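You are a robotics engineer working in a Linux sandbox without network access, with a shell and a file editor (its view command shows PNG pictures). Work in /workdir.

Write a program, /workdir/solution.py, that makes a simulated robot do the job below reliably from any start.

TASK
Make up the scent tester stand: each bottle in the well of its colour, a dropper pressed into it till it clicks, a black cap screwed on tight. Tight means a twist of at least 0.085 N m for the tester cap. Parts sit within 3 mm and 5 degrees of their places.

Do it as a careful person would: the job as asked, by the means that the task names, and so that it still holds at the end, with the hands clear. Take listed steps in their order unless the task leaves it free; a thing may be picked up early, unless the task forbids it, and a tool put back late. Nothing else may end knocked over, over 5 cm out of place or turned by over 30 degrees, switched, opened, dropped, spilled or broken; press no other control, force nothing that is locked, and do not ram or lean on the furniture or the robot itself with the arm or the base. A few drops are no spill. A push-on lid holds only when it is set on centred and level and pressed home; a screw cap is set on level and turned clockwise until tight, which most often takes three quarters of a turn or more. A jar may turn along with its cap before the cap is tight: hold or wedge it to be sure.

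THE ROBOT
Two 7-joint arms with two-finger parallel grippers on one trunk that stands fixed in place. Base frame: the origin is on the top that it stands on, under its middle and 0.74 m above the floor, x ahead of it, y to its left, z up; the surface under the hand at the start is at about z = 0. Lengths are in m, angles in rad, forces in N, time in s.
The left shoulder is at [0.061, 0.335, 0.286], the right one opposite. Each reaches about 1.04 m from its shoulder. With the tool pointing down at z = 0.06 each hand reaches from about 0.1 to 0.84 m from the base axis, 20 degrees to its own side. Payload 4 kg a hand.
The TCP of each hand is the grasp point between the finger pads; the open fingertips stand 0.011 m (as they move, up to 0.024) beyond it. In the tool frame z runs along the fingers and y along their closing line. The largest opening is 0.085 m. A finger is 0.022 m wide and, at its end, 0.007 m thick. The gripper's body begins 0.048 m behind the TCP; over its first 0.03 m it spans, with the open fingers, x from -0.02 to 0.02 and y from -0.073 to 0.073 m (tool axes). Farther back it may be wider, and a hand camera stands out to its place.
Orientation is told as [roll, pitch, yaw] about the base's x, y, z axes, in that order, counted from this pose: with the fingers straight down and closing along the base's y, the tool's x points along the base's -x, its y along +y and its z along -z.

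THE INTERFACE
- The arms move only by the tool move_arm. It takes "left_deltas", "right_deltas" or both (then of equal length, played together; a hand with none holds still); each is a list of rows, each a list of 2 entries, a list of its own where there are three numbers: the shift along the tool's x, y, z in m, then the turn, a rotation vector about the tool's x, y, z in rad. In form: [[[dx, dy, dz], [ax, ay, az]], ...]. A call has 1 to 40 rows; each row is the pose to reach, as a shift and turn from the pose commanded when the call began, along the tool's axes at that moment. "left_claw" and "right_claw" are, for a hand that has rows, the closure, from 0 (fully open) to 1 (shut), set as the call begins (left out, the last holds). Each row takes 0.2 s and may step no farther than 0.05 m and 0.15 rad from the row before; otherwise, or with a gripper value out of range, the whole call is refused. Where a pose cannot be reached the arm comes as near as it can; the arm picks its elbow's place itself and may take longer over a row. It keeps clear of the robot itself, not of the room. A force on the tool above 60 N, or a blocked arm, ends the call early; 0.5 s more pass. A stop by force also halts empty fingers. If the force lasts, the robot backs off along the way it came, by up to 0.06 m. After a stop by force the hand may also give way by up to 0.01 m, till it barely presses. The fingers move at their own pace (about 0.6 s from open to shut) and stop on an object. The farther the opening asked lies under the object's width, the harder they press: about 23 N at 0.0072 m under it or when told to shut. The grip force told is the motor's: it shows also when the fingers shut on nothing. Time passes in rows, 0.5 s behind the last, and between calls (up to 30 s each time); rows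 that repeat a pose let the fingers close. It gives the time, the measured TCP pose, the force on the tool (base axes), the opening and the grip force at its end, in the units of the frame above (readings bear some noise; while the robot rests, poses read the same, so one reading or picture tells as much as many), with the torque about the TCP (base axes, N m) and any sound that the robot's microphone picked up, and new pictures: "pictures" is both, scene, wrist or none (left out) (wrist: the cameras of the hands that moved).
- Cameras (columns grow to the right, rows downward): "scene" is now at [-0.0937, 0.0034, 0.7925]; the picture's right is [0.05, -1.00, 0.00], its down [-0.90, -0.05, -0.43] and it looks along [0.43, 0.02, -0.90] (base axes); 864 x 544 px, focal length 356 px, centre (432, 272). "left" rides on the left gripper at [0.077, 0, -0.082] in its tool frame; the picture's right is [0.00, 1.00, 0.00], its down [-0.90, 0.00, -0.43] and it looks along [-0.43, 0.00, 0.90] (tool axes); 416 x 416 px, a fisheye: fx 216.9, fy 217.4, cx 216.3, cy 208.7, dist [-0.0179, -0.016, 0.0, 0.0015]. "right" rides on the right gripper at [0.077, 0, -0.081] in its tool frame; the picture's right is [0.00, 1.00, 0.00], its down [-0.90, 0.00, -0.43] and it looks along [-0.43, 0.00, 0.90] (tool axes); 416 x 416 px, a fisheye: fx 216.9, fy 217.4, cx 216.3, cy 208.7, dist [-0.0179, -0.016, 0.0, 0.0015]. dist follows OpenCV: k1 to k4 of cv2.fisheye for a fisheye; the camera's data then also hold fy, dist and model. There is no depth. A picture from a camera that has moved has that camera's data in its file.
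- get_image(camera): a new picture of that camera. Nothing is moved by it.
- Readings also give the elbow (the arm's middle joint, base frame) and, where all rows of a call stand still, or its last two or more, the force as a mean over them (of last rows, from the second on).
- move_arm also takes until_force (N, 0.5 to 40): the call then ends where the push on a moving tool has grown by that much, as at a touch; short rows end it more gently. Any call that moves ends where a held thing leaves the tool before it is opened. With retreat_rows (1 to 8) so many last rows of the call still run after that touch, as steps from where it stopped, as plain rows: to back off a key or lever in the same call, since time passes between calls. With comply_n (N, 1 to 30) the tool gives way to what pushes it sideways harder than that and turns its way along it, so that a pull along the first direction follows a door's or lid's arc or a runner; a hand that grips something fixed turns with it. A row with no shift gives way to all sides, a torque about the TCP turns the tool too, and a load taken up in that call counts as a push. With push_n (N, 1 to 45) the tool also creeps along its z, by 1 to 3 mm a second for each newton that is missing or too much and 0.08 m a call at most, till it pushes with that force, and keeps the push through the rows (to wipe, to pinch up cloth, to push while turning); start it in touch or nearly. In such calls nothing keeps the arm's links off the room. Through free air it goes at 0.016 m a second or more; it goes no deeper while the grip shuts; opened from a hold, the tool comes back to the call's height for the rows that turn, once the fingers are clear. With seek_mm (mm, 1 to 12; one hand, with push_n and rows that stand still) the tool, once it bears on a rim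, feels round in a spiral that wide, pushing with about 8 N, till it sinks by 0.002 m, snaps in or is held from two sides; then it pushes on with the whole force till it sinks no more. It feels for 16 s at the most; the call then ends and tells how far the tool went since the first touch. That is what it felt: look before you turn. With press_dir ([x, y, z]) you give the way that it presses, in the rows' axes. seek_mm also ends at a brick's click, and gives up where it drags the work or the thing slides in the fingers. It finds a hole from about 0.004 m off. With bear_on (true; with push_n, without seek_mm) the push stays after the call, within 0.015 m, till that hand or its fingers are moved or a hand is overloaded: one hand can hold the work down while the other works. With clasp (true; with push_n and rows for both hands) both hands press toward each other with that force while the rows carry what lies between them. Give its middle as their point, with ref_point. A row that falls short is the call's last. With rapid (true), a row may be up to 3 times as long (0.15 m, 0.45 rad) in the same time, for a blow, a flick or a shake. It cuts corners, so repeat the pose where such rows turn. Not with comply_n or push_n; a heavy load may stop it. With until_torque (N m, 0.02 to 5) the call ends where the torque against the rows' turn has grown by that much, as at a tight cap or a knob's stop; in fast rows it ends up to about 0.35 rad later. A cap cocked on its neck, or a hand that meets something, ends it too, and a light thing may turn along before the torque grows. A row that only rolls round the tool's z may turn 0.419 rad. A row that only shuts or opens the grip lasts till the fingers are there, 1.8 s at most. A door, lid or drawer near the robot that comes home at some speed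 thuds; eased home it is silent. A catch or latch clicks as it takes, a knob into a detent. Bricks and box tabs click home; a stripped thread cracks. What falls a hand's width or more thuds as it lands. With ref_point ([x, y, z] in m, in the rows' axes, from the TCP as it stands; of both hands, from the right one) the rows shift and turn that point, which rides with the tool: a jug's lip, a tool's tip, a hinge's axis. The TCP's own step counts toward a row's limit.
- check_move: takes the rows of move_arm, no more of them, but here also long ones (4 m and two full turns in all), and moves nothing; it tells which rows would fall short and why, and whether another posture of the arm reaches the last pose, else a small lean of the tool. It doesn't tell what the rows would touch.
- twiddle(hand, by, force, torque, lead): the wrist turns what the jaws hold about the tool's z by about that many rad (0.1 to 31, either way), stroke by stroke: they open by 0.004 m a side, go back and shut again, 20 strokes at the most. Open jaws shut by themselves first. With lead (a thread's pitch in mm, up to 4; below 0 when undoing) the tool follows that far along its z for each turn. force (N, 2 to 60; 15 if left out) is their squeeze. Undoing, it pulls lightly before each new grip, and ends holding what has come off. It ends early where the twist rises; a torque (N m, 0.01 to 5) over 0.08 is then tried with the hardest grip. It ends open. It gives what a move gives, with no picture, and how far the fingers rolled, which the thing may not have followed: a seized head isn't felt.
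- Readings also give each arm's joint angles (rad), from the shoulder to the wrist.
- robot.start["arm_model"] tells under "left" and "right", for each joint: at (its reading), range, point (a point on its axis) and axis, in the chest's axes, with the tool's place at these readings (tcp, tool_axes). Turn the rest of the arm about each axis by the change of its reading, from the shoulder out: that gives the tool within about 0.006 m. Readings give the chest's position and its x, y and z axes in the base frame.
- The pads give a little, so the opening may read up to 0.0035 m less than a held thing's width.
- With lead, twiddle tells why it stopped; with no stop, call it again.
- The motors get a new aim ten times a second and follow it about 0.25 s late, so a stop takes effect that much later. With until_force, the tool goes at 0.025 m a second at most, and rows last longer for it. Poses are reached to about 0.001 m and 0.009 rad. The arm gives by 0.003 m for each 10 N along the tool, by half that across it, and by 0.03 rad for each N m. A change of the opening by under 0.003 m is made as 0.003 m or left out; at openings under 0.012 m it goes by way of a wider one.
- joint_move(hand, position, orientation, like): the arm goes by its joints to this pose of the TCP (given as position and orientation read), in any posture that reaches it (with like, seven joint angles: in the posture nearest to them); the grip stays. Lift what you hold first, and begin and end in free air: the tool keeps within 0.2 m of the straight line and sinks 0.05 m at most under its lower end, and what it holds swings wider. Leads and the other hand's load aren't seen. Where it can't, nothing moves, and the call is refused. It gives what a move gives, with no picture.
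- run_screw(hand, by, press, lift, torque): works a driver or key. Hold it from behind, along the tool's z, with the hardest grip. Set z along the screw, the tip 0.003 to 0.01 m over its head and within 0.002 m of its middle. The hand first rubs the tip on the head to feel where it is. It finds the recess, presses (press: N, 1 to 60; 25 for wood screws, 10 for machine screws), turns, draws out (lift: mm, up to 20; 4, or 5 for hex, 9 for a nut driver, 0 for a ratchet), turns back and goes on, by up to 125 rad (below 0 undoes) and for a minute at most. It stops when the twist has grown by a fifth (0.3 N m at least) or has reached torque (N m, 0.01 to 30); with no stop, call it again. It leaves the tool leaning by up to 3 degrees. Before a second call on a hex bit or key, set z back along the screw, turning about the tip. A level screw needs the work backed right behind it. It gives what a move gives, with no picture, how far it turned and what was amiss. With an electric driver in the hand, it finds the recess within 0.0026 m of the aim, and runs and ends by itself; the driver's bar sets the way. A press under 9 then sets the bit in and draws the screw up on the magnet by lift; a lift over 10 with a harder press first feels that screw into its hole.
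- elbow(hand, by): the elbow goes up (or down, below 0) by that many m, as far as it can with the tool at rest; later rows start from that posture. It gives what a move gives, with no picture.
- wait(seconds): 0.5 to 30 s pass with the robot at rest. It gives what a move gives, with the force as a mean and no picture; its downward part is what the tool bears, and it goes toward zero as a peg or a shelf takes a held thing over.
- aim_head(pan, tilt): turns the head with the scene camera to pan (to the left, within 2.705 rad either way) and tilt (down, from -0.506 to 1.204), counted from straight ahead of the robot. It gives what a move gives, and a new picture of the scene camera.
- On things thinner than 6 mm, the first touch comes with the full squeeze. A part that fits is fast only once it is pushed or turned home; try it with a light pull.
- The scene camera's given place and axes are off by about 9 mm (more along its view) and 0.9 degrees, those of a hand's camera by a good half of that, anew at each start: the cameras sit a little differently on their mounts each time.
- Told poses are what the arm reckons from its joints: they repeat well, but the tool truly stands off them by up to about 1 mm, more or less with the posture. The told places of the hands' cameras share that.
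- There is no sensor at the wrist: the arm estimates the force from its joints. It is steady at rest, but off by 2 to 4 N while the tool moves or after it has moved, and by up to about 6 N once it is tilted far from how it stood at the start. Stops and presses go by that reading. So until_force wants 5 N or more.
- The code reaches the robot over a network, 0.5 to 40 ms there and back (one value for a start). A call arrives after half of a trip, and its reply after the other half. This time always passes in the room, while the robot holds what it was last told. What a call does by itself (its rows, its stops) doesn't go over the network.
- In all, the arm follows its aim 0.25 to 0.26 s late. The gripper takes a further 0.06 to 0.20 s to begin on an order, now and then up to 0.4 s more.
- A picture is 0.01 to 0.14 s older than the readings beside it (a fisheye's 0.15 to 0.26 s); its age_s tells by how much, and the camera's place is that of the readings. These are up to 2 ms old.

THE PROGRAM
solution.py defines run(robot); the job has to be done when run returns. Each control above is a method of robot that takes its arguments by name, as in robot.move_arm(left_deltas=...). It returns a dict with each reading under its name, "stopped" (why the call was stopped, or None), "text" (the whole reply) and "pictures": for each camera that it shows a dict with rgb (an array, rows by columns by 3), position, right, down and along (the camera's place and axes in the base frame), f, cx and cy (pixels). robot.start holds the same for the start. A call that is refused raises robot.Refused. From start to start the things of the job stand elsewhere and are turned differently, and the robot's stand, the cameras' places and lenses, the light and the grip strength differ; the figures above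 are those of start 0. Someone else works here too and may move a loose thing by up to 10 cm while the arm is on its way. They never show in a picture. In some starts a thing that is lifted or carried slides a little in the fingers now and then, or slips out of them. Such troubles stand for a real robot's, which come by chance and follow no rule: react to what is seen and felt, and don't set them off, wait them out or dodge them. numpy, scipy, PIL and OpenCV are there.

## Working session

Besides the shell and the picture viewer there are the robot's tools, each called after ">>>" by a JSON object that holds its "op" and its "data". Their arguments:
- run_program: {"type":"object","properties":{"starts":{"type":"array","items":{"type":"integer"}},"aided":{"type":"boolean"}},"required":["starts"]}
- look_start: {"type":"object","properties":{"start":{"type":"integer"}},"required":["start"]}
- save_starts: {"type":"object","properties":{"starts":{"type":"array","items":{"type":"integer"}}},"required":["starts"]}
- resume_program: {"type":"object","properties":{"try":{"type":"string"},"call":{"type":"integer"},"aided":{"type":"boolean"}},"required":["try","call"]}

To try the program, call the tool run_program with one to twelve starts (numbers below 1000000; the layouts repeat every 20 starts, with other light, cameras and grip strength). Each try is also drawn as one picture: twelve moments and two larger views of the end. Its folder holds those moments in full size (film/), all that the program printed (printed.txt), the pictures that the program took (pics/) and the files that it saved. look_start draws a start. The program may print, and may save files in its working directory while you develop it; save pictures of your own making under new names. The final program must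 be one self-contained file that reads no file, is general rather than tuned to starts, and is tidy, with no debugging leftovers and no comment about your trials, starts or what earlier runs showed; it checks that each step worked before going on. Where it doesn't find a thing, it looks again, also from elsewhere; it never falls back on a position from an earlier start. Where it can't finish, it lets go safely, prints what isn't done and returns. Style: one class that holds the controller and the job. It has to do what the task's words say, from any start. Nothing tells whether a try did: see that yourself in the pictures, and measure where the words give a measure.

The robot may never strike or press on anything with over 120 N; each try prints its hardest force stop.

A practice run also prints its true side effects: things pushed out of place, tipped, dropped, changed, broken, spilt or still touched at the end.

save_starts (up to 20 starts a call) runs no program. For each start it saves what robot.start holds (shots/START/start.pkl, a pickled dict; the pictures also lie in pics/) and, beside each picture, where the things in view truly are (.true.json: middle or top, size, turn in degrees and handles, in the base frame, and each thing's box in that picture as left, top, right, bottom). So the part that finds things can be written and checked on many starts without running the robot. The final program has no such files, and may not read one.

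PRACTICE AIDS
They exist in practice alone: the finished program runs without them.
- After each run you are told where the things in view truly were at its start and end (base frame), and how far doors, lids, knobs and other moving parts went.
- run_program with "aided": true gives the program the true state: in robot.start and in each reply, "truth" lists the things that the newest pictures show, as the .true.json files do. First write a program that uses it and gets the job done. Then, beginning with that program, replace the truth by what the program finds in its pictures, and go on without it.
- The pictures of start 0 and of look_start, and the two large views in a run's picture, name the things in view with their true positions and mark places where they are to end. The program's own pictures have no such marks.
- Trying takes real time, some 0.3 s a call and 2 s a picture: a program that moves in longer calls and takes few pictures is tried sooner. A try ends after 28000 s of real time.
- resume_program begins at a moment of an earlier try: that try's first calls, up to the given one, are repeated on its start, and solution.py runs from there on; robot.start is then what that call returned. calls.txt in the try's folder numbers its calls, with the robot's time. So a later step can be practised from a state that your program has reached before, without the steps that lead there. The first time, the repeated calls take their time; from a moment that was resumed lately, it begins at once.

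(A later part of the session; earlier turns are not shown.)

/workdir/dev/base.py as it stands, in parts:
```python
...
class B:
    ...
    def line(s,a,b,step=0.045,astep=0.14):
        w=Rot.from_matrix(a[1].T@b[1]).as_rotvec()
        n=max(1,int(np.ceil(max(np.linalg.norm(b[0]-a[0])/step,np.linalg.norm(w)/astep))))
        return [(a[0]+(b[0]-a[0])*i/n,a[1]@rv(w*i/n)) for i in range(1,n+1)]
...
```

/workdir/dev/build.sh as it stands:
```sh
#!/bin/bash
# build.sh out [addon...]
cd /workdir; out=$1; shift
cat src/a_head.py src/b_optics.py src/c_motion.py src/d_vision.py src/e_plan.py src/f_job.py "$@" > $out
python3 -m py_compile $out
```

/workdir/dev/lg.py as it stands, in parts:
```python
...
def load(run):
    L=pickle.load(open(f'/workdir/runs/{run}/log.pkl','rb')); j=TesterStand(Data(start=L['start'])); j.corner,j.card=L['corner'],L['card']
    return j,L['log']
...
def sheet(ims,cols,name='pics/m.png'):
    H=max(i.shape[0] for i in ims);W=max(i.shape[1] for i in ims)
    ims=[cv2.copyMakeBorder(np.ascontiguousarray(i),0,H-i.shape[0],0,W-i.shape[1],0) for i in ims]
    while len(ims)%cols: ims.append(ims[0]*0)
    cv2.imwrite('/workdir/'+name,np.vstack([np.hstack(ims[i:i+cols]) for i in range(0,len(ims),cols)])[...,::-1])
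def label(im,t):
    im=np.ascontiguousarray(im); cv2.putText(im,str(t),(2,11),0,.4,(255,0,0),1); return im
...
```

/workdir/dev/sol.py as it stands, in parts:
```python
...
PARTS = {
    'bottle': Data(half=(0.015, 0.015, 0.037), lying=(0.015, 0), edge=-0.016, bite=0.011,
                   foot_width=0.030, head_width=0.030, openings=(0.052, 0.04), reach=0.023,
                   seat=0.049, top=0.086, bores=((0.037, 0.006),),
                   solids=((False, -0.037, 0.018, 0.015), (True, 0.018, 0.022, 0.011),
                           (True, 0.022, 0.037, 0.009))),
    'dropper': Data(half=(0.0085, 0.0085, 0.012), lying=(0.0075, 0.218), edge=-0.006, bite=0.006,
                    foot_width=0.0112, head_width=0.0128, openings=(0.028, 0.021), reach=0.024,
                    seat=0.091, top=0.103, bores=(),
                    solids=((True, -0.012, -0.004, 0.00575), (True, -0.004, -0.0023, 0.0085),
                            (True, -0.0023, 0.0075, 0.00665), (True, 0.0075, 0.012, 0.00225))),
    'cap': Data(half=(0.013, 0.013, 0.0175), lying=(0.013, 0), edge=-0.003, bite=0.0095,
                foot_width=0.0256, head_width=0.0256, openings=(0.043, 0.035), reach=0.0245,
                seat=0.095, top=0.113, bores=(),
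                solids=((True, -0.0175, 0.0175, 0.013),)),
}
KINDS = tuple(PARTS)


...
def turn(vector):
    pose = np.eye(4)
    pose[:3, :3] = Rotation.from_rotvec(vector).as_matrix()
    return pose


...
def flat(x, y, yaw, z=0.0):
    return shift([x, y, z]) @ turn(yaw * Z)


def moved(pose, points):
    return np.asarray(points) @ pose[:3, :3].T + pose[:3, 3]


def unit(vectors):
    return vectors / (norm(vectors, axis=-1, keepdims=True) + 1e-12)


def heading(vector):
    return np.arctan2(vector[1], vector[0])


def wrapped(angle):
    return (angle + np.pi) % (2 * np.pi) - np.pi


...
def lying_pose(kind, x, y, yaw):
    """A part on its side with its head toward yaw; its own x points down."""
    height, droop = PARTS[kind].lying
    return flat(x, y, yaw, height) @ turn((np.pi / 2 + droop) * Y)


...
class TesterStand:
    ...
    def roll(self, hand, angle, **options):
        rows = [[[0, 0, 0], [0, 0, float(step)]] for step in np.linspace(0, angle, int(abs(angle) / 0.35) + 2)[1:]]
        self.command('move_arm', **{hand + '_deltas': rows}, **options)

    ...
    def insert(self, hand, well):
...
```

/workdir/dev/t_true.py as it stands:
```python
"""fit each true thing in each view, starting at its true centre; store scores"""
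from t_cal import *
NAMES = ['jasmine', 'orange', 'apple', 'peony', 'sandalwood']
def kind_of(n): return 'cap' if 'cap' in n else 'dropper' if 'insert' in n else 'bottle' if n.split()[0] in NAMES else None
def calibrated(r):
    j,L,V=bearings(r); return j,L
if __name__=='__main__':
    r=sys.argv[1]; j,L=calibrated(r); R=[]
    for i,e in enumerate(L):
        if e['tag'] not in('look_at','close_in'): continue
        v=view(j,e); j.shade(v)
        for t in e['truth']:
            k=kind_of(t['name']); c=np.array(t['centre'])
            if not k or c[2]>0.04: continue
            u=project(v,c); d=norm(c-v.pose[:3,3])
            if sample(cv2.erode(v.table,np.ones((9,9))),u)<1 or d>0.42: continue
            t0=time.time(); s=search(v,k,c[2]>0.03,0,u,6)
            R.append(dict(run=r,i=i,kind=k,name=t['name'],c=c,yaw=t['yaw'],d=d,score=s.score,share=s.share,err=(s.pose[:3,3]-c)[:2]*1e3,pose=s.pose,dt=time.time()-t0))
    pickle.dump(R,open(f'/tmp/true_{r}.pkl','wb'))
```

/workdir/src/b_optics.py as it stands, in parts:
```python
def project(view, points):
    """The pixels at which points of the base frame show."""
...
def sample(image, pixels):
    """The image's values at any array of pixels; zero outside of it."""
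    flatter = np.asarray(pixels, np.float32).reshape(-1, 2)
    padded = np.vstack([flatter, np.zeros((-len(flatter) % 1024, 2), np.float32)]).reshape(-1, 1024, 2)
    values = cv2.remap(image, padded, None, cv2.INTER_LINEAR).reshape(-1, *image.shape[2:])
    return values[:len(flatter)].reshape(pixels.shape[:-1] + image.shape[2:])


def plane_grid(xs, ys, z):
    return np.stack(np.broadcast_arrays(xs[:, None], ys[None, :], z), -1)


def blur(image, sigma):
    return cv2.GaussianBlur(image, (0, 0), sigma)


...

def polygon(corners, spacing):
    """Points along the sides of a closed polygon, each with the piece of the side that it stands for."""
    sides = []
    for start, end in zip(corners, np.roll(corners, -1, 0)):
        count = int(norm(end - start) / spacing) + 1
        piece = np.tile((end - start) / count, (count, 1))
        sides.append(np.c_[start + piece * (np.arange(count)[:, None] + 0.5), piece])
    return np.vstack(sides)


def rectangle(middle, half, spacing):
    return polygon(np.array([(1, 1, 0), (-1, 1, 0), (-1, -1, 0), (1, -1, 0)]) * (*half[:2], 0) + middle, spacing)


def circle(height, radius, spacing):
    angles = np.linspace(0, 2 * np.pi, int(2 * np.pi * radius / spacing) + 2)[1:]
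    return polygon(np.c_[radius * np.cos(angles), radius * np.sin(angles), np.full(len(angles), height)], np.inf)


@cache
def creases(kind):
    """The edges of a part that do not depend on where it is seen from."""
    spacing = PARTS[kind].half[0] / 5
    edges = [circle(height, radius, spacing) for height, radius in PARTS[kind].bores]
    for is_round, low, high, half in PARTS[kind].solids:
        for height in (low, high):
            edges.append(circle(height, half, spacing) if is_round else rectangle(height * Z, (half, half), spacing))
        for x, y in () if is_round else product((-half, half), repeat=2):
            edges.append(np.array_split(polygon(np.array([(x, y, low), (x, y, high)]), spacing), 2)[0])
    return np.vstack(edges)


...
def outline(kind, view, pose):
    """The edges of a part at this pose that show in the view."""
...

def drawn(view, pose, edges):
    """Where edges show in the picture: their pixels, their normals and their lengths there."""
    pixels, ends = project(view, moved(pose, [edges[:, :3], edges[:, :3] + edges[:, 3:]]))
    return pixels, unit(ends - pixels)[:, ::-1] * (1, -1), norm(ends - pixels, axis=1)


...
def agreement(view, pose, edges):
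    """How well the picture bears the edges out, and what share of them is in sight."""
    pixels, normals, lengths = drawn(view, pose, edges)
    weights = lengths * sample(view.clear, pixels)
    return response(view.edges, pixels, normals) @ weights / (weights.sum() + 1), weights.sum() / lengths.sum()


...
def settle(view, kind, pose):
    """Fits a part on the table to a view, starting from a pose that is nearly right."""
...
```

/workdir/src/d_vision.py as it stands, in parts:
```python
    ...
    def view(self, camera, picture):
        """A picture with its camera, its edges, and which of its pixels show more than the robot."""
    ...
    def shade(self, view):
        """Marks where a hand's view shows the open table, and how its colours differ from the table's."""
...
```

View /workdir/pics/m.png

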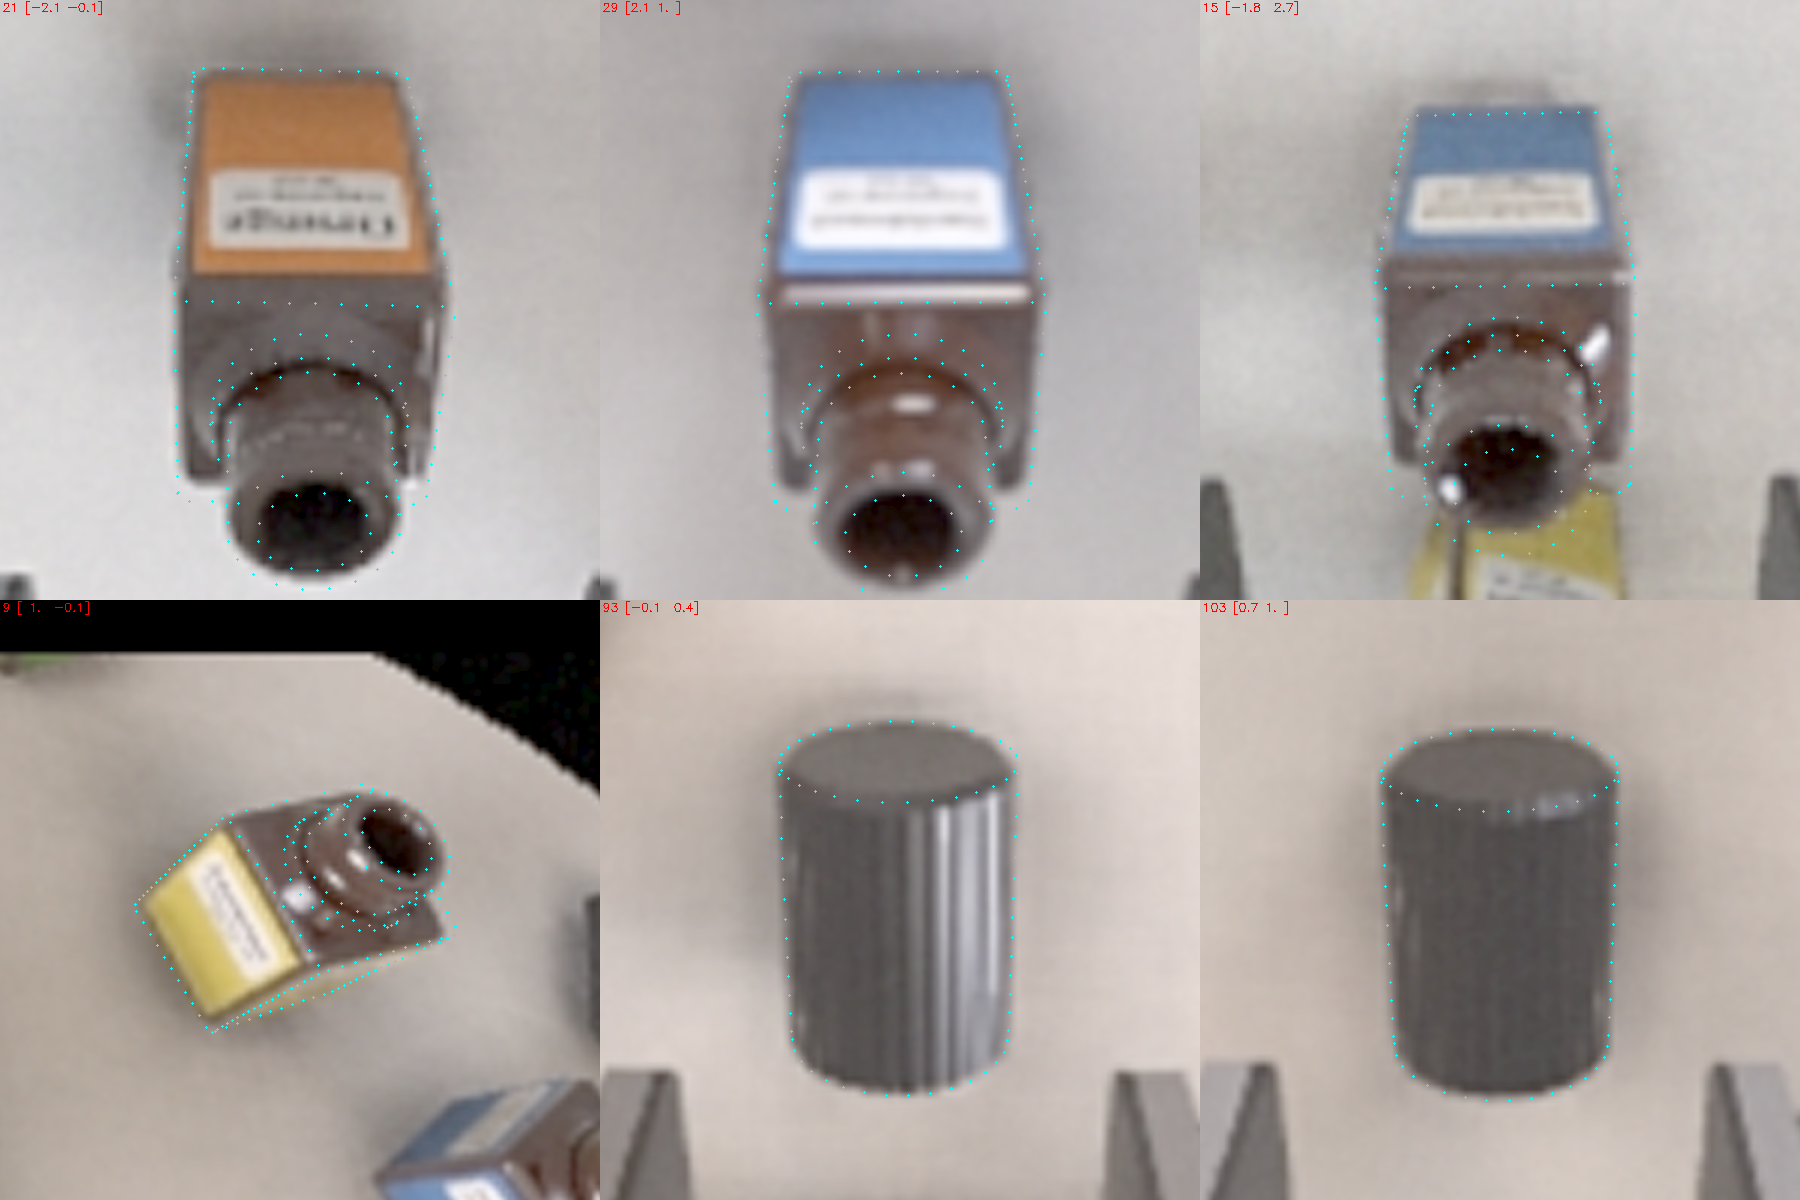

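```bash
cd /workdir/dev && cat > t_prep.py <<'E'
"""cache small patches for dropper experiments"""
from t_true import *
out=[]
for run in sys.argv[1:]:
    j,L=calibrated(run)
    for i,e in enumerate(L):
        if e['tag'] not in('look_at','close_in'): continue
        v=None
        for t in e['truth']:
            c=np.array(t['centre'])
            if 'insert' not in t['name'] or c[2]>0.01 or norm(c-e['picture']['position'])>.4: continue
            if v is None: v=view(j,e); j.shade(v)
            u=project(v,c)
            if sample(cv2.erode(v.table,np.ones((15,15))),u)<1 or (u<45).any() or (u>370).any(): continue
            o=np.int32(u)-44; sl=(slice(o[1],o[1]+89),slice(o[0],o[0]+89))
            p=Data(**{k:(x[sl].copy() if isinstance(x,np.ndarray) and x.shape[:2]==(416,416) else x) for k,x in vars(v).items() if k!='truth'}); p.centre=v.centre-o
            if sample(blur(v.tone.mean(2),2),u)<-.6: continue
            out.append(Data(view=p,c=c,d=norm(c-v.pose[:3,3]),tag=f'{run[9:]}:{i}'))
pickle.dump(out,open('/tmp/drop.pkl','wb')); print(len(out))
E
python3 t_prep.py 011_start{0,1,15,19}
cat > t_photo.py <<'E'
from t_true import *
D=pickle.load(open('/tmp/drop.pkl','rb'))
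def cast(kind, eye, sights):
    depth, normals = np.full(len(sights), np.inf), np.zeros_like(sights)
    for is_round, low, high, half in PARTS[kind].solids:
        crossings = (np.array([[(-half, -half, low)], [(half, half, high)]]) - eye) / (sights + 1e-12)
        near, far = crossings.min(0), crossings.max(0)
        if is_round:
            slant = (sights[:, :2] ** 2).sum(1, keepdims=True)
            middle = -sights[:, :2] @ eye[:2, None] / slant
            root = np.sqrt(np.maximum(middle ** 2 - (eye[:2] @ eye[:2] - half ** 2) / slant, 0))
            near[:, :2], far[:, :2] = middle - root, middle + root
        entry = near.max(1)
        hit = (entry < far.min(1)) & (entry < depth)
        depth[hit] = entry[hit]
        normals[hit] = np.where(near[hit, 2:] == entry[hit, None], Z, (eye + sights[hit] * entry[hit, None]) * (1, 1, 0) / half)
    return depth, normals
def photo(v,u,radius=6,hp=3.,sb=.8,opt='',step=np.pi/20,ss=1):
    eye=v.pose[:3,3]; ray=sample(v.rays,u); d=(eye[2]-.0075)/-ray[2]; R=int(217*.016/d)+4
    if hp<1: hp=hp*R
    pale=cv2.erode(np.float32((v.tone.mean(2)>-.75)&(np.ptp(v.tone,axis=2)<.3))*v.clear,np.ones((5,5)))
    detail=(v.grey-blur(v.grey*pale,hp)/(blur(pale,hp)+1e-3))*pale
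    if 'c' in opt:
        s=2.5*np.sqrt((cv2.getRectSubPix(detail,(2*R+1,2*R+1),tuple(map(float,u)))**2).mean()); detail=np.tanh(detail/s)*s
    g=plane_grid(*[np.arange(-R,R+1.)]*2,0)[...,1::-1]; sights=sample(v.rays,u+g).reshape(-1,3)
    patch=sample(detail,u+plane_grid(*[np.arange(-R-radius,R+radius+1.)]*2,0)[...,1::-1])
    res=[]
    for yaw in np.arange(0,2*np.pi-.01,step):
        pose=lying_pose('dropper',*(eye+ray*d)[:2],yaw); depth,n=cast('dropper',moved(inv(pose),eye),sights@pose[:3,:3])
        m=np.float32(depth<9).reshape(2*R+1,-1,1); B=[m,n.reshape(2*R+1,-1,3)]
        if 'x' in opt: B+=[m*g/R]
        if 'h' in opt: h=(1-m)*blur(m,R/4)[...,None]; B+=[h]
        if 'H' in opt: B+=[h*g/R]
        if 'q' in opt: B+=[B[1][...,:1]**2,B[1][...,:1]*B[1][...,1:2]]
        B=blur(np.float32(np.dstack(B)),sb); B=B-blur(B,hp); B=B.reshape(-1,B.shape[2])
        w,U=np.linalg.eigh(B.T@B); Q=np.float32(B@U/np.sqrt(w+.02*w.max()*('r' in opt)+1e-3))
        E=sum(cv2.matchTemplate(patch,q.reshape(2*R+1,-1),cv2.TM_CCORR)**2 for q in np.ascontiguousarray(Q.T))
        k=np.unravel_index(E.argmax(),E.shape); r2=sample(v.rays,u+np.array(k[::-1])-radius)
        tot=(patch[k[0]:k[0]+2*R+1,k[1]:k[1]+2*R+1]**2).sum()
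        res.append((E.max(),lying_pose('dropper',*(eye+r2*(eye[2]-.0075)/-r2[2])[:2],yaw),E.max()/tot))
    res.sort(key=lambda r:-r[0]); best=res[0]
    other=max(r[0] for r in res if r[1][:2,2]@best[1][:2,2]<.6)
    return best[1],best[2],other/best[0]
def test(**k):
    out=[];t=time.time()
    for s in D:
        pose,r2,amb=photo(s.view,project(s.view,s.c)+(1.3,-.7),**k); s.pose=pose; s.r2=r2; s.amb=amb; out.append((s.d,norm(pose[:2,3]-s.c[:2])*1e3,r2,amb))
    A=np.array(out); txt=''
    for lo,hi in((0,.18),(.18,.3),(.3,.4)):
        B=A[(A[:,0]>lo)&(A[:,0]<hi)]; txt+=f' | n{len(B)} e50 {np.median(B[:,1]):.2f} >3: {(B[:,1]>3).sum()} r2 {np.median(B[:,2]):.2f} amb {np.percentile(B[:,3],[50,90])}'
    print(k,txt,'%.0f ms'%((time.time()-t)/len(D)*1e3),flush=True)
if __name__=='__main__':
    for k in eval(sys.argv[1]): test(**k)
E
export OMP_NUM_THREADS=1; python3 t_photo.py "[dict(hp=3.),dict(hp=1.5),dict(hp=3.,opt='h'),dict(hp=3.,opt='hH')]" & python3 t_photo.py "[dict(hp=2.,opt='x'),dict(hp=2.,opt='hc'),dict(hp=2.,opt='hr'),dict(hp=2.,opt='hq')]"; wait
```

```text
299
{'hp': 3.0}  | n84 e50 1.17 >3: 5 r2 0.33 amb [0.53 0.79] | n131 e50 1.59 >3: 24 r2 0.51 amb [0.76 0.97] | n84 e50 1.72 >3: 24 r2 0.57 amb [0.86 0.97] 98 ms
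{'hp': 2.0, 'opt': 'x'}  | n84 e50 1.15 >3: 3 r2 0.33 amb [0.55 0.87] | n131 e50 1.46 >3: 19 r2 0.48 amb [0.75 0.95] | n84 e50 1.55 >3: 15 r2 0.56 amb [0.83 0.96] 122 ms
{'hp': 1.5}  | n84 e50 1.08 >3: 2 r2 0.24 amb [0.46 0.79] | n131 e50 1.34 >3: 15 r2 0.38 amb [0.63 0.91] | n84 e50 1.47 >3: 13 r2 0.46 amb [0.75 0.93] 97 ms
{'hp': 2.0, 'opt': 'hc'}  | n84 e50 1.05 >3: 2 r2 0.28 amb [0.52 0.81] | n131 e50 1.34 >3: 8 r2 0.45 amb [0.7  0.91] | n84 e50 1.45 >3: 14 r2 0.52 amb [0.81 0.96] 112 ms
{'hp': 3.0, 'opt': 'h'}  | n84 e50 1.05 >3: 2 r2 0.35 amb [0.56 0.87] | n131 e50 1.49 >3: 18 r2 0.54 amb [0.77 0.96] | n84 e50 1.57 >3: 19 r2 0.63 amb [0.87 0.98] 112 ms
{'hp': 2.0, 'opt': 'hr'}  | n84 e50 1.14 >3: 3 r2 0.27 amb [0.47 0.8 ] | n131 e50 1.44 >3: 14 r2 0.41 amb [0.68 0.95] | n84 e50 1.55 >3: 12 r2 0.49 amb [0.8  0.96] 111 ms
{'hp': 3.0, 'opt': 'hH'}  | n84 e50 1.05 >3: 1 r2 0.42 amb [0.58 0.88] | n131 e50 1.45 >3: 14 r2 0.58 amb [0.78 0.97] | n84 e50 1.59 >3: 14 r2 0.68 amb [0.87 0.98] 134 ms
{'hp': 2.0, 'opt': 'hq'}  | n84 e50 1.09 >3: 3 r2 0.32 amb [0.52 0.84] | n131 e50 1.45 >3: 17 r2 0.49 amb [0.72 0.96] | n84 e50 1.56 >3: 15 r2 0.57 amb [0.82 0.96] 131 ms
```

```bash
cd /workdir/dev && export OMP_NUM_THREADS=1; python3 t_photo.py "[dict(hp=1.5,opt='hc'),dict(hp=1.5,opt='hHc'),dict(hp=1.2,opt='hc',sb=.7),dict(hp=1.5,opt='c')]" & python3 t_photo.py "[dict(hp=2.,opt='hHc'),dict(hp=1.5,opt='hc',sb=1.1),dict(hp=1.5,opt='hc',sb=.6),dict(hp=1.5,opt='xc')]"; wait
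cat > /tmp/a.py <<'E'
import sys; sys.path.insert(0,'/workdir/dev')
from t_photo import *
def crop(v,kind,pose,c,text,size=260):
    u=project(v,c); Rr=int(217*PARTS[kind].half[2]*1.6/norm(c-v.pose[:3,3]))+4; s=size/(2*Rr)
    M=np.array([[s,0,size/2-s*u[0]],[0,s,size/2-s*u[1]]]); im=cv2.warpAffine(v.rgb,M,(size,size),flags=cv2.INTER_CUBIC)
    lo,hi=np.percentile(im,[1,99.5]); im=np.uint8(np.clip((im-lo)/(hi-lo)*255,0,255))
    for p in drawn(v,pose,outline(kind,v,pose))[0]: cv2.circle(im,tuple(np.int32(np.round(M@[*p,1]))),1,(255,0,0),-1)
    return label(im,text)
test(hp=1.5,opt='hHc')
for s in D: s.e=norm(s.pose[:2,3]-s.c[:2])*1e3
N=sorted([s for s in D if s.d<.18],key=lambda s:-s.e)[:6]+sorted([s for s in D if s.d<.18],key=lambda s:-s.amb)[:12]+sorted([s for s in D if .18<s.d<.3],key=lambda s:-s.e)[:12]
sheet([crop(s.view,'dropper',s.pose,s.c,f'{s.tag} e{s.e:.1f} r{s.r2:.2f} a{s.amb:.2f}') for s in N],6)
E
python3 /tmp/a.py
```

```text
{'hp': 1.5, 'opt': 'hc'}  | n84 e50 1.07 >3: 1 r2 0.22 amb [0.52 0.78] | n131 e50 1.11 >3: 8 r2 0.38 amb [0.65 0.87] | n84 e50 1.45 >3: 11 r2 0.43 amb [0.74 0.93] 115 ms
{'hp': 2.0, 'opt': 'hHc'}  | n84 e50 1.05 >3: 3 r2 0.32 amb [0.55 0.8 ] | n131 e50 1.16 >3: 11 r2 0.48 amb [0.72 0.94] | n84 e50 1.56 >3: 12 r2 0.56 amb [0.81 0.96] 142 ms
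{'hp': 1.5, 'opt': 'hc', 'sb': 1.1}  | n84 e50 1.09 >3: 1 r2 0.24 amb [0.51 0.76] | n131 e50 1.34 >3: 13 r2 0.39 amb [0.69 0.9 ] | n84 e50 1.45 >3: 13 r2 0.46 amb [0.78 0.95] 112 ms
{'hp': 1.5, 'opt': 'hHc'}  | n84 e50 1.06 >3: 3 r2 0.26 amb [0.56 0.79] | n131 e50 1.11 >3: 9 r2 0.40 amb [0.68 0.9 ] | n84 e50 1.56 >3: 11 r2 0.48 amb [0.78 0.96] 141 ms
{'hp': 1.5, 'opt': 'hc', 'sb': 0.6}  | n84 e50 1.13 >3: 2 r2 0.19 amb [0.53 0.81] | n131 e50 1.19 >3: 10 r2 0.34 amb [0.64 0.87] | n84 e50 1.41 >3: 9 r2 0.39 amb [0.73 0.93] 112 ms
{'hp': 1.2, 'opt': 'hc', 'sb': 0.7}  | n84 e50 1.10 >3: 3 r2 0.17 amb [0.54 0.8 ] | n131 e50 1.19 >3: 10 r2 0.30 amb [0.62 0.9 ] | n84 e50 1.45 >3: 10 r2 0.37 amb [0.71 0.92] 111 ms
{'hp': 1.5, 'opt': 'c'}  | n84 e50 1.14 >3: 1 r2 0.20 amb [0.49 0.77] | n131 e50 1.14 >3: 12 r2 0.34 amb [0.62 0.86] | n84 e50 1.38 >3: 11 r2 0.40 amb [0.72 0.93] 96 ms
{'hp': 1.5, 'opt': 'xc'}  | n84 e50 1.15 >3: 2 r2 0.24 amb [0.55 0.84] | n131 e50 1.20 >3: 18 r2 0.37 amb [0.72 0.95] | n84 e50 1.54 >3: 11 r2 0.43 amb [0.79 0.95] 117 ms
{'hp': 1.5, 'opt': 'hHc'}  | n84 e50 1.06 >3: 3 r2 0.26 amb [0.56 0.79] | n131 e50 1.11 >3: 9 r2 0.40 amb [0.68 0.9 ] | n84 e50 1.56 >3: 11 r2 0.48 amb [0.78 0.96] 120 ms
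```

View /workdir/pics/m.png

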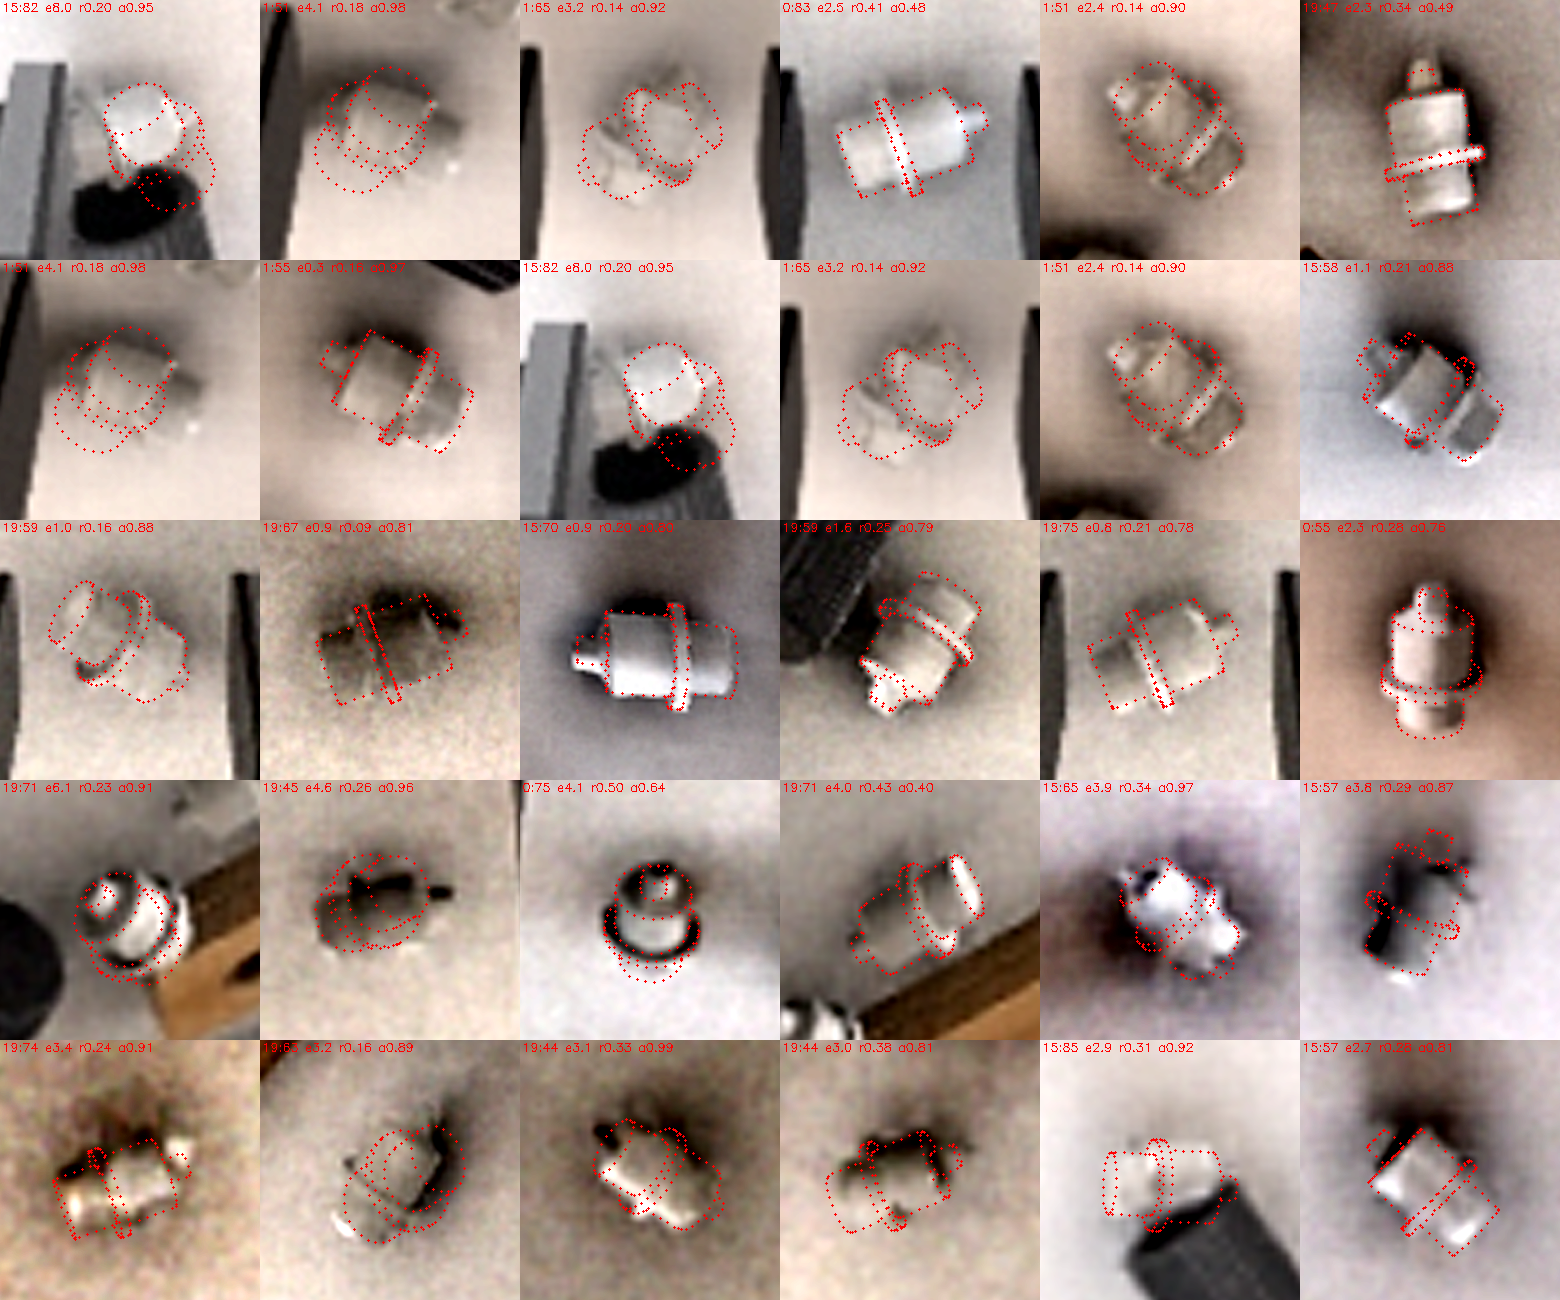

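```bash
cd /workdir/dev && cat > /tmp/a.py <<'E'
import sys; sys.path.insert(0,'/workdir/dev')
from t_photo import *
D[:]=[s for s in D if s.d<.18]
test(hp=1.5,opt='hc')
rows=[]
for s in D:
    if s.amb>.75: continue
    f=settle(s.view,'dropper',s.pose); e=np.r_[(f.pose[:2,3]-s.c[:2])*1e3,0]; a=unit(f.pose[:3,2]*(1,1,0)); T=s.view.tool
    rows.append([*e[:2],e@a,e@np.cross(Z,a),*(T[:3,:3].T@e)[:2],norm(f.pose[:2,3]-s.pose[:2,3])*1e3,np.degrees(wrapped(heading(f.pose[:3,2])-heading(s.pose[:3,2])))])
    if len(rows)%3==0: print(s.tag,s.view.camera[0],np.array(rows[-1]),T[:3,3],round(f.score,2))
print(np.mean(rows,0),np.std(rows,0))
E
python3 /tmp/a.py
```

```text
numpy/_core/fromnumeric.py:3860: RuntimeWarning: Mean of empty slice.
  return _methods._mean(a, axis=axis, dtype=dtype,
numpy/_core/_methods.py:144: RuntimeWarning: invalid value encountered in scalar divide
  ret = ret.dtype.type(ret / rcount)
Traceback (most recent call last):
  File "/tmp/a.py", line 4, in <module>
    test(hp=1.5,opt='hc')
    ~~~~^^^^^^^^^^^^^^^^^
  File "/workdir/dev/t_photo.py", line 50, in test
    B=A[(A[:,0]>lo)&(A[:,0]<hi)]; txt+=f' | n{len(B)} e50 {np.median(B[:,1]):.2f} >3: {(B[:,1]>3).sum()} r2 {np.median(B[:,2]):.2f} amb {np.percentile(B[:,3],[50,90])}'
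                                                                                                                                         ~~~~~~~~~~~~~^^^^^^^^^^^^^^^^
IndexError: index -1 is out of bounds for axis 0 with size 0
```

```bash
cd /workdir/dev && sed -i 's/; txt+=f/\n        if len(B): txt+=f/' t_photo.py && python3 /tmp/a.py
```

```text
{'hp': 1.5, 'opt': 'hc'}  | n84 e50 1.07 >3: 1 r2 0.22 amb [0.52 0.78] 144 ms
0:67 r [ 0.39  0.88 -0.89 -0.37 -0.82 -0.46  0.16 -1.56] [ 0.51 -0.23  0.06] 0.41
0:73 l [-0.01  1.01 -0.82 -0.58  0.05 -1.01  0.15  1.05] [ 0.16 -0.21  0.06] 0.42
0:79 r [ 0.56  0.84 -0.31 -0.96 -0.95 -0.27  0.58  2.34] [ 0.44 -0.35  0.06] 0.58
0:85 l [ 0.14 -1.31 -0.17  1.3  -0.5   1.21  0.34 -1.37] [ 0.18 -0.21  0.06] 0.55
0:91 r [-0.57  0.64 -0.05 -0.86 -0.84  0.05  0.37 -0.03] [ 0.44 -0.31  0.06] 0.57
1:47 r [-1.54 -0.64 -1.64  0.31 -1.19  1.13  0.64 -2.72] [ 0.37 -0.22  0.06] 0.25
1:55 r [-0.4   1.38 -0.82  1.19 -0.43 -1.37  0.49 -0.48] [ 0.44 -0.19  0.06] 0.53
1:61 r [0.02 0.02 0.   0.03 0.03 0.01 0.2  2.46] [ 0.44 -0.23  0.06] 0.39
1:69 l [-1.4   0.95 -1.6   0.57  0.03 -1.69  0.6   3.34] [ 0.44 -0.23  0.06] 0.46
1:73 r [-0.31  0.03 -0.12  0.29 -0.21  0.22  0.33 -1.14] [ 0.48 -0.43  0.06] 0.33
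15:60 l [ 0.67 -0.94 -1.05  0.49 -1.02  0.5   0.48 -2.2 ] [ 0.4  -0.1   0.06] 0.34
15:66 l [-1.11  1.05 -1.53 -0.01 -0.98  1.17  0.39  1.16] [ 0.17 -0.19  0.06] 0.43
15:70 l [-0.18 -0.62 -0.49  0.41 -0.31  0.56  0.46 -2.67] [ 0.17 -0.21  0.06] 0.44
15:74 r [ 0.75  0.43 -0.84 -0.2  -0.65 -0.54  0.09 -1.38] [ 0.58 -0.26  0.06] 0.52
15:80 l [-0.66 -0.93 -1.05  0.46 -0.53  1.02  0.24 -2.86] [0.45 0.01 0.06] 0.52
15:86 l [-0.87  1.16 -0.97 -1.08 -1.2  -0.77  0.43 -2.37] [ 0.49 -0.26  0.06] 0.57
19:47 l [-0.84  1.21 -1.45  0.29 -1.45 -0.25  0.33  0.9 ] [ 0.29 -0.25  0.06] 0.46
19:49 r [ 1.35  0.14  0.35 -1.31  1.32  0.15  0.58  0.06] [ 0.46 -0.25  0.06] 0.2
19:51 r [-0.83  0.6  -1.02 -0.09  0.68 -0.75  0.43  4.24] [ 0.4  -0.28  0.06] 0.61
19:55 r [-0.63 -0.21 -0.51 -0.41 -0.31 -0.58  0.42 -2.23] [ 0.39 -0.28  0.06] 0.33
19:59 r [-0.07 -0.39 -0.23 -0.32 -0.38 -0.03  0.34 -2.25] [ 0.37 -0.32  0.06] 0.42
19:63 r [ 0.27  1.07 -1.03 -0.4   1.05 -0.27  1.22  0.72] [ 0.45 -0.34  0.06] 0.7
19:69 r [-1.06 -0.   -0.99  0.37  0.41 -0.97  0.72  2.73] [0.13 0.14 0.06] 0.4
[-0.23  0.27 -0.74  0.03 -0.41  0.03  0.51 -0.45] [0.8  0.8  0.56 0.73 0.7  0.84 0.28 2.89]
```

```bash
cd /workdir && python3 - <<'E'
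p='/workdir/src/b_optics.py'; s=open(p).read()
a=s.index("@cache\ndef creases"); b=s.index("def drawn")
s=s[:a]+'''@cache
def rims(kind):
    """The edges of a part's solids that do not depend on where it is seen from."""
    spacing, edges = PARTS[kind].half[0] / 6, []
    for is_round, low, high, half in PARTS[kind].solids:
        for height in (low, high):
            edges.append(circle(height, half, spacing) if is_round else rectangle(height * Z, (half, half), spacing))
        for x, y in () if is_round else product((-half, half), repeat=2):
            edges.append(line(np.array((x, y, low)), np.array((x, y, high)), spacing))
    return np.vstack(edges)


@cache
def bottle_marks(quarter):
    """The mouth of a bottle, or the label and its name field on one of the four sides."""
    if quarter is None:
        return circle(PARTS['bottle'].solids[-1][2], LABEL.bore, 0.002)
    face = turn(quarter * np.pi / 2 * Z)
    return np.vstack([polygon(moved(face, [(0.015, -half, low), (0.015, half, low), (0.015, half, high),
                                           (0.015, -half, high)]), 0.003) for half, low, high in LABEL.fields])


def cast(kind, eye, sights):
    """How far along rays from the eye a part is met, and its normals there; all in the part's axes."""
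    depth, normals = np.full(len(sights), np.inf), np.zeros_like(sights)
    for is_round, low, high, half in PARTS[kind].solids:
        crossings = (np.array([[(-half, -half, low)], [(half, half, high)]]) - eye) / (sights + 1e-12)
        near, far = crossings.min(0), crossings.max(0)
        if is_round:
            slant = (sights[:, :2] ** 2).sum(1, keepdims=True) + 1e-12
            middle = -sights[:, :2] @ eye[:2, None] / slant
            root = np.sqrt(np.maximum(middle ** 2 - (eye[:2] @ eye[:2] - half ** 2) / slant, 0))
            near[:, :2], far[:, :2] = middle - root, middle + root
        entry = near.max(1)
        hit = (entry < far.min(1) - 0.0007) & (entry < depth)
        depth[hit] = entry[hit]
        normals[hit] = np.where(near[hit, 2:] == entry[hit, None], Z,
                                (eye + sights[hit] * entry[hit, None]) * (1, 1, 0) / half)
    return depth, normals


def outline(kind, view, pose):
    """The edges of a part at this pose that show in the view; creases count for less than its contour."""
    part, eye = PARTS[kind], moved(inv(pose), view.pose[:3, 3])
    edges = [rims(kind)]
    for (is_round, low, high, half), side in product(part.solids, (-1, 1)):
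        if is_round and norm(eye[:2]) > half:
            angle = heading(eye) + side * np.arccos(half / norm(eye[:2]))
            foot = np.array((half * np.cos(angle), half * np.sin(angle), low))
            edges.append(line(foot, foot + (high - low) * Z, part.half[0] / 6))
    edges = np.vstack(edges)
    behind = cast(kind, eye, unit(edges[:, :3] - eye))[0] - norm(edges[:, :3] - eye, axis=1)
    edges[behind < 0.0005, 3:] *= part.crease
    edges = [edges[(behind > -0.0005) & edges[:, 3:].any(1)]]
    if kind == 'bottle':
        facing = unit(eye) @ np.array([X, Y, -X, -Y, Z]).T - np.r_[[0.015] * 4, 0.037] / norm(eye)
        edges += [bottle_marks(quarter) for quarter, slope in zip((0, 1, 2, 3, None), facing) if slope > 0.15]
    return np.vstack(edges)


'''+s[b:]
a=s.index("def polygon"); b=s.index("def rectangle")
s=s[:a]+'''def line(start, end, spacing):
    """An edge: points along it, each with the piece of it that the point stands for."""
    count = int(norm(end - start) / spacing) + 1
    piece = np.tile((end - start) / count, (count, 1))
    return np.c_[start + piece * (np.arange(count)[:, None] + 0.5), piece]


def polygon(corners, spacing):
    return np.vstack([line(start, end, spacing) for start, end in zip(corners, np.roll(corners, -1, 0))])


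'''+s[b:]
s=s.replace('''    return polygon(np.c_[radius * np.cos(angles), radius * np.sin(angles), np.full(len(angles), height)], np.inf)
''','''    x, y, step = radius * np.cos(angles), radius * np.sin(angles), angles[0]
    return np.c_[x, y, np.full_like(x, height), -y * step, x * step, 0 * x]
''')
open(p,'w').write(s)
p='/workdir/src/a_head.py'; s=open(p).read()
s=s.replace("bores=((0.037, 0.006),),","crease=0,").replace("top=0.103, bores=(),","top=0.103, crease=0.7,").replace("top=0.113, bores=(),","top=0.113, crease=0.3,")
s=s.replace('''((False, -0.037, 0.018, 0.015), (True, 0.018, 0.022, 0.011),
                           (True, 0.022, 0.037, 0.009))),''','''((False, -0.0365, 0.017, 0.0145), (True, 0.017, 0.037, 0.0085))),''')
s=s.replace("KINDS = tuple(PARTS)","KINDS = tuple(PARTS)\nLABEL = Data(bore=0.0058, fields=((0.0135, -0.034, 0.013), (0.0115, -0.008, 0.008)))")
open(p,'w').write(s)
E
dev/build.sh dev/sol.py && cd dev && cat > t_dims.py <<'E'
from t_true import *
import sol
R=sum([pickle.load(open(f,'rb')) for f in sorted(glob.glob('/tmp/true_*.pkl'))],[])
k=sys.argv[1]; S=[]; cur=None
if k=='dropper':
    import t_photo
    for s in t_photo.D:
        if s.d<.2:
            pose,r2,amb=t_photo.photo(s.view,project(s.view,s.c),hp=1.5,opt='hc')
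            if amb<.6: S.append([s.view,pose,s.c])
else:
  for r in R:
    if r['kind']==k and r['d']<.26 and r['share']>.9 and (k!='bottle' or r['c'][2]>.03):
        if cur!=r['run']: cur=r['run']; j,L=calibrated(cur)
        p=r['pose'].copy(); p[:2,3]=r['c'][:2]; S.append([view(j,L[r['i']]),p,r['c']])
x={'bottle':[-36.5,17,14.5,37,8.5,5.8,13.5,-34,13,11.5,-8,8],'cap':[17.5,13,13],'dropper':[-12,-4,-2.3,7.5,12,5.75,8.5,6.65,2.25,7.5,218]}[k]; x=np.array(x,float)
def use(x):
    x=x/1e3
    if k=='bottle':
        PARTS[k].solids=((False,x[0],x[1],x[2]),(True,x[1],x[3],x[4])); LABEL.bore=x[5]; LABEL.fields=(tuple(x[6:9]),tuple(x[9:12]))
    elif k=='cap': PARTS[k].solids=((True,-x[0],x[0],x[1]),)
    else: PARTS[k].solids=tuple((True,x[i],x[i+1],x[5+i]) for i in range(4))
    sol.rims.cache_clear(); sol.bottle_marks.cache_clear()
    return x
def posed(p,x):
    if k=='dropper': return flat(*p[:2,3],heading(p[:3,2]),x[9])@turn((np.pi/2+x[10])*Y)
    return p
def total(x):
    x=use(x); return np.mean([agreement(v,posed(p,x),outline(k,v,posed(p,x)))[0] for v,p,c in S])
for it in range(7):
    xm=use(x)
    for s in S: s[1]=settle(s[0],k,posed(s[1],xm)).pose
    for i in range(len(x)):
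        st=np.array([0,-.1,.1,-.25,.25,-.6,.6]+([-1.2,1.2,-2,2,-3,3] if k=='bottle' and it<3 and i>6 else []))*(30 if k=='dropper' and i==10 else 1)
        x[i]+=st[np.argmax([total(x+d*np.eye(len(x))[i]) for d in st])]
    E=np.array([(p[:2,3]-c[:2])*1e3 for v,p,c in S]); print(len(S),round(total(x),3),x,'err',np.percentile(norm(E,axis=1),[50,90]),flush=True)
E
export OMP_NUM_THREADS=1; python3 t_dims.py bottle > /tmp/o1 & (python3 t_dims.py dropper; python3 t_dims.py cap | tail -1); wait; cat /tmp/o1
```

```text
57 0.547 [-11.4   -4.25  -2.3    6.9   12.6    5.65   8.6    6.55   2.25   7.6  218.  ] err [1.04 1.65]
57 0.579 [-11.4   -4.25  -2.3    7.    12.85   5.65   8.6    6.55   2.25   7.7  210.5 ] err [0.99 1.49]
57 0.58 [-11.4   -4.25  -2.3    7.    12.85   5.55   8.6    6.55   2.25   7.7  210.5 ] err [1.   1.48]
57 0.581 [-11.4   -4.25  -2.3    7.    12.85   5.55   8.6    6.55   2.25   7.7  210.5 ] err [1.01 1.48]
57 0.581 [-11.4   -4.25  -2.3    7.    12.85   5.55   8.6    6.55   2.25   7.8  210.5 ] err [1.01 1.47]
57 0.581 [-11.4   -4.25  -2.3    6.9   12.85   5.55   8.6    6.55   2.25   7.8  213.5 ] err [1.   1.47]
57 0.581 [-11.4   -4.25  -2.3    6.9   12.85   5.55   8.6    6.55   2.25   7.8  213.5 ] err [0.97 1.46]
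80 1.179 [17.25 12.9  13.  ] err [1.04 2.02]
63 0.757 [-35.9   16.75  14.5   36.4    8.5    6.05  12.9  -32.8   13.25  11.5   -8.1   10.  ] err [0.69 1.45]
63 0.769 [-35.65  16.75  14.5   36.65   8.4    6.3   12.8  -33.05  13.15  11.75  -8.2   13.  ] err [0.74 1.44]
63 0.774 [-35.05  16.75  14.5   36.9    8.3    6.55  12.7  -32.8   13.05  11.85  -8.3   12.9 ] err [0.66 1.68]
63 0.78 [-34.95  16.5   14.6   37.15   8.05   6.8   12.7  -32.9   13.05  11.95  -8.4   12.8 ] err [0.62 1.72]
63 0.787 [-34.85  16.25  14.6   37.4    7.8    7.05  12.7  -33.15  12.95  11.95  -8.5   12.8 ] err [0.64 1.75]
63 0.791 [-34.85  16.    14.6   37.65   7.55   7.05  12.7  -33.15  12.85  11.95  -8.6   12.7 ] err [0.79 1.77]
63 0.794 [-34.85  15.9   14.6   37.9    7.3    7.15  12.7  -33.25  12.75  11.95  -8.7   12.6 ] err [0.79 1.72]
```

```bash
cd /workdir && python3 - <<'E'
p='/workdir/src/a_head.py'; s=open(p).read()
s=s.replace("((False, -0.0365, 0.017, 0.0145), (True, 0.017, 0.037, 0.0085))","((False, -0.036, 0.0168, 0.0145), (True, 0.0168, 0.0367, 0.0085))")
s=s.replace("bore=0.0058, fields=((0.0135, -0.034, 0.013), (0.0115, -0.008, 0.008))","bore=0.006, fields=((0.0129, -0.033, 0.0132), (0.0113, -0.0082, 0.0085))")
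s=s.replace('''((True, -0.012, -0.004, 0.00575), (True, -0.004, -0.0023, 0.0085),
                            (True, -0.0023, 0.0075, 0.00665), (True, 0.0075, 0.012, 0.00225))''','''((True, -0.012, -0.005, 0.0056), (True, -0.005, -0.003, 0.0085),
                            (True, -0.003, 0.0063, 0.0065), (True, 0.0063, 0.012, 0.00225))''').replace("lying=(0.0075, 0.218), edge=-0.006,","lying=(0.0076, 0.215), edge=-0.0065,")
s=s.replace("((True, -0.0175, 0.0175, 0.013),)","((True, -0.0173, 0.0173, 0.0129),)")
open(p,'w').write(s)
E
dev/build.sh dev/sol.py; cd dev; cat > /tmp/a.py <<'E'
import sys; sys.path.insert(0,'/workdir/dev')
from t_true import *
ims=[]
for run,idx,k in (('011_start15',[21,29,42],'bottle'),('011_start0',[15,9,21],'bottle')):
    R=pickle.load(open(f'/tmp/true_{run}.pkl','rb')); j,L=calibrated(run)
    for i in idx:
        r=min([r for r in R if r['i']==i and r['kind']==k],key=lambda r:r['d']); v=view(j,L[i]); u=project(v,r['c']); s=6; size=600
        p=r['pose'].copy(); p[:2,3]=r['c'][:2]; f=settle(v,k,p)
        M=np.array([[s,0,size/2-s*u[0]],[0,s,size/2-s*u[1]]]); im=cv2.warpAffine(v.rgb,M,(size,size),flags=cv2.INTER_CUBIC); im=np.uint8(255*(im/255)**.6)
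        for p in drawn(v,f.pose,outline(k,v,f.pose))[0]: cv2.circle(im,tuple(np.int32(np.round(M@[*p,1]))),1,(0,255,255),-1)
        ims.append(label(im,f"{i} {((f.pose[:2,3]-r['c'][:2])*1e3).round(1)} {f.score:.2f}"))
sheet(ims,3)
E
python3 /tmp/a.py
```

```text
(no output)
```

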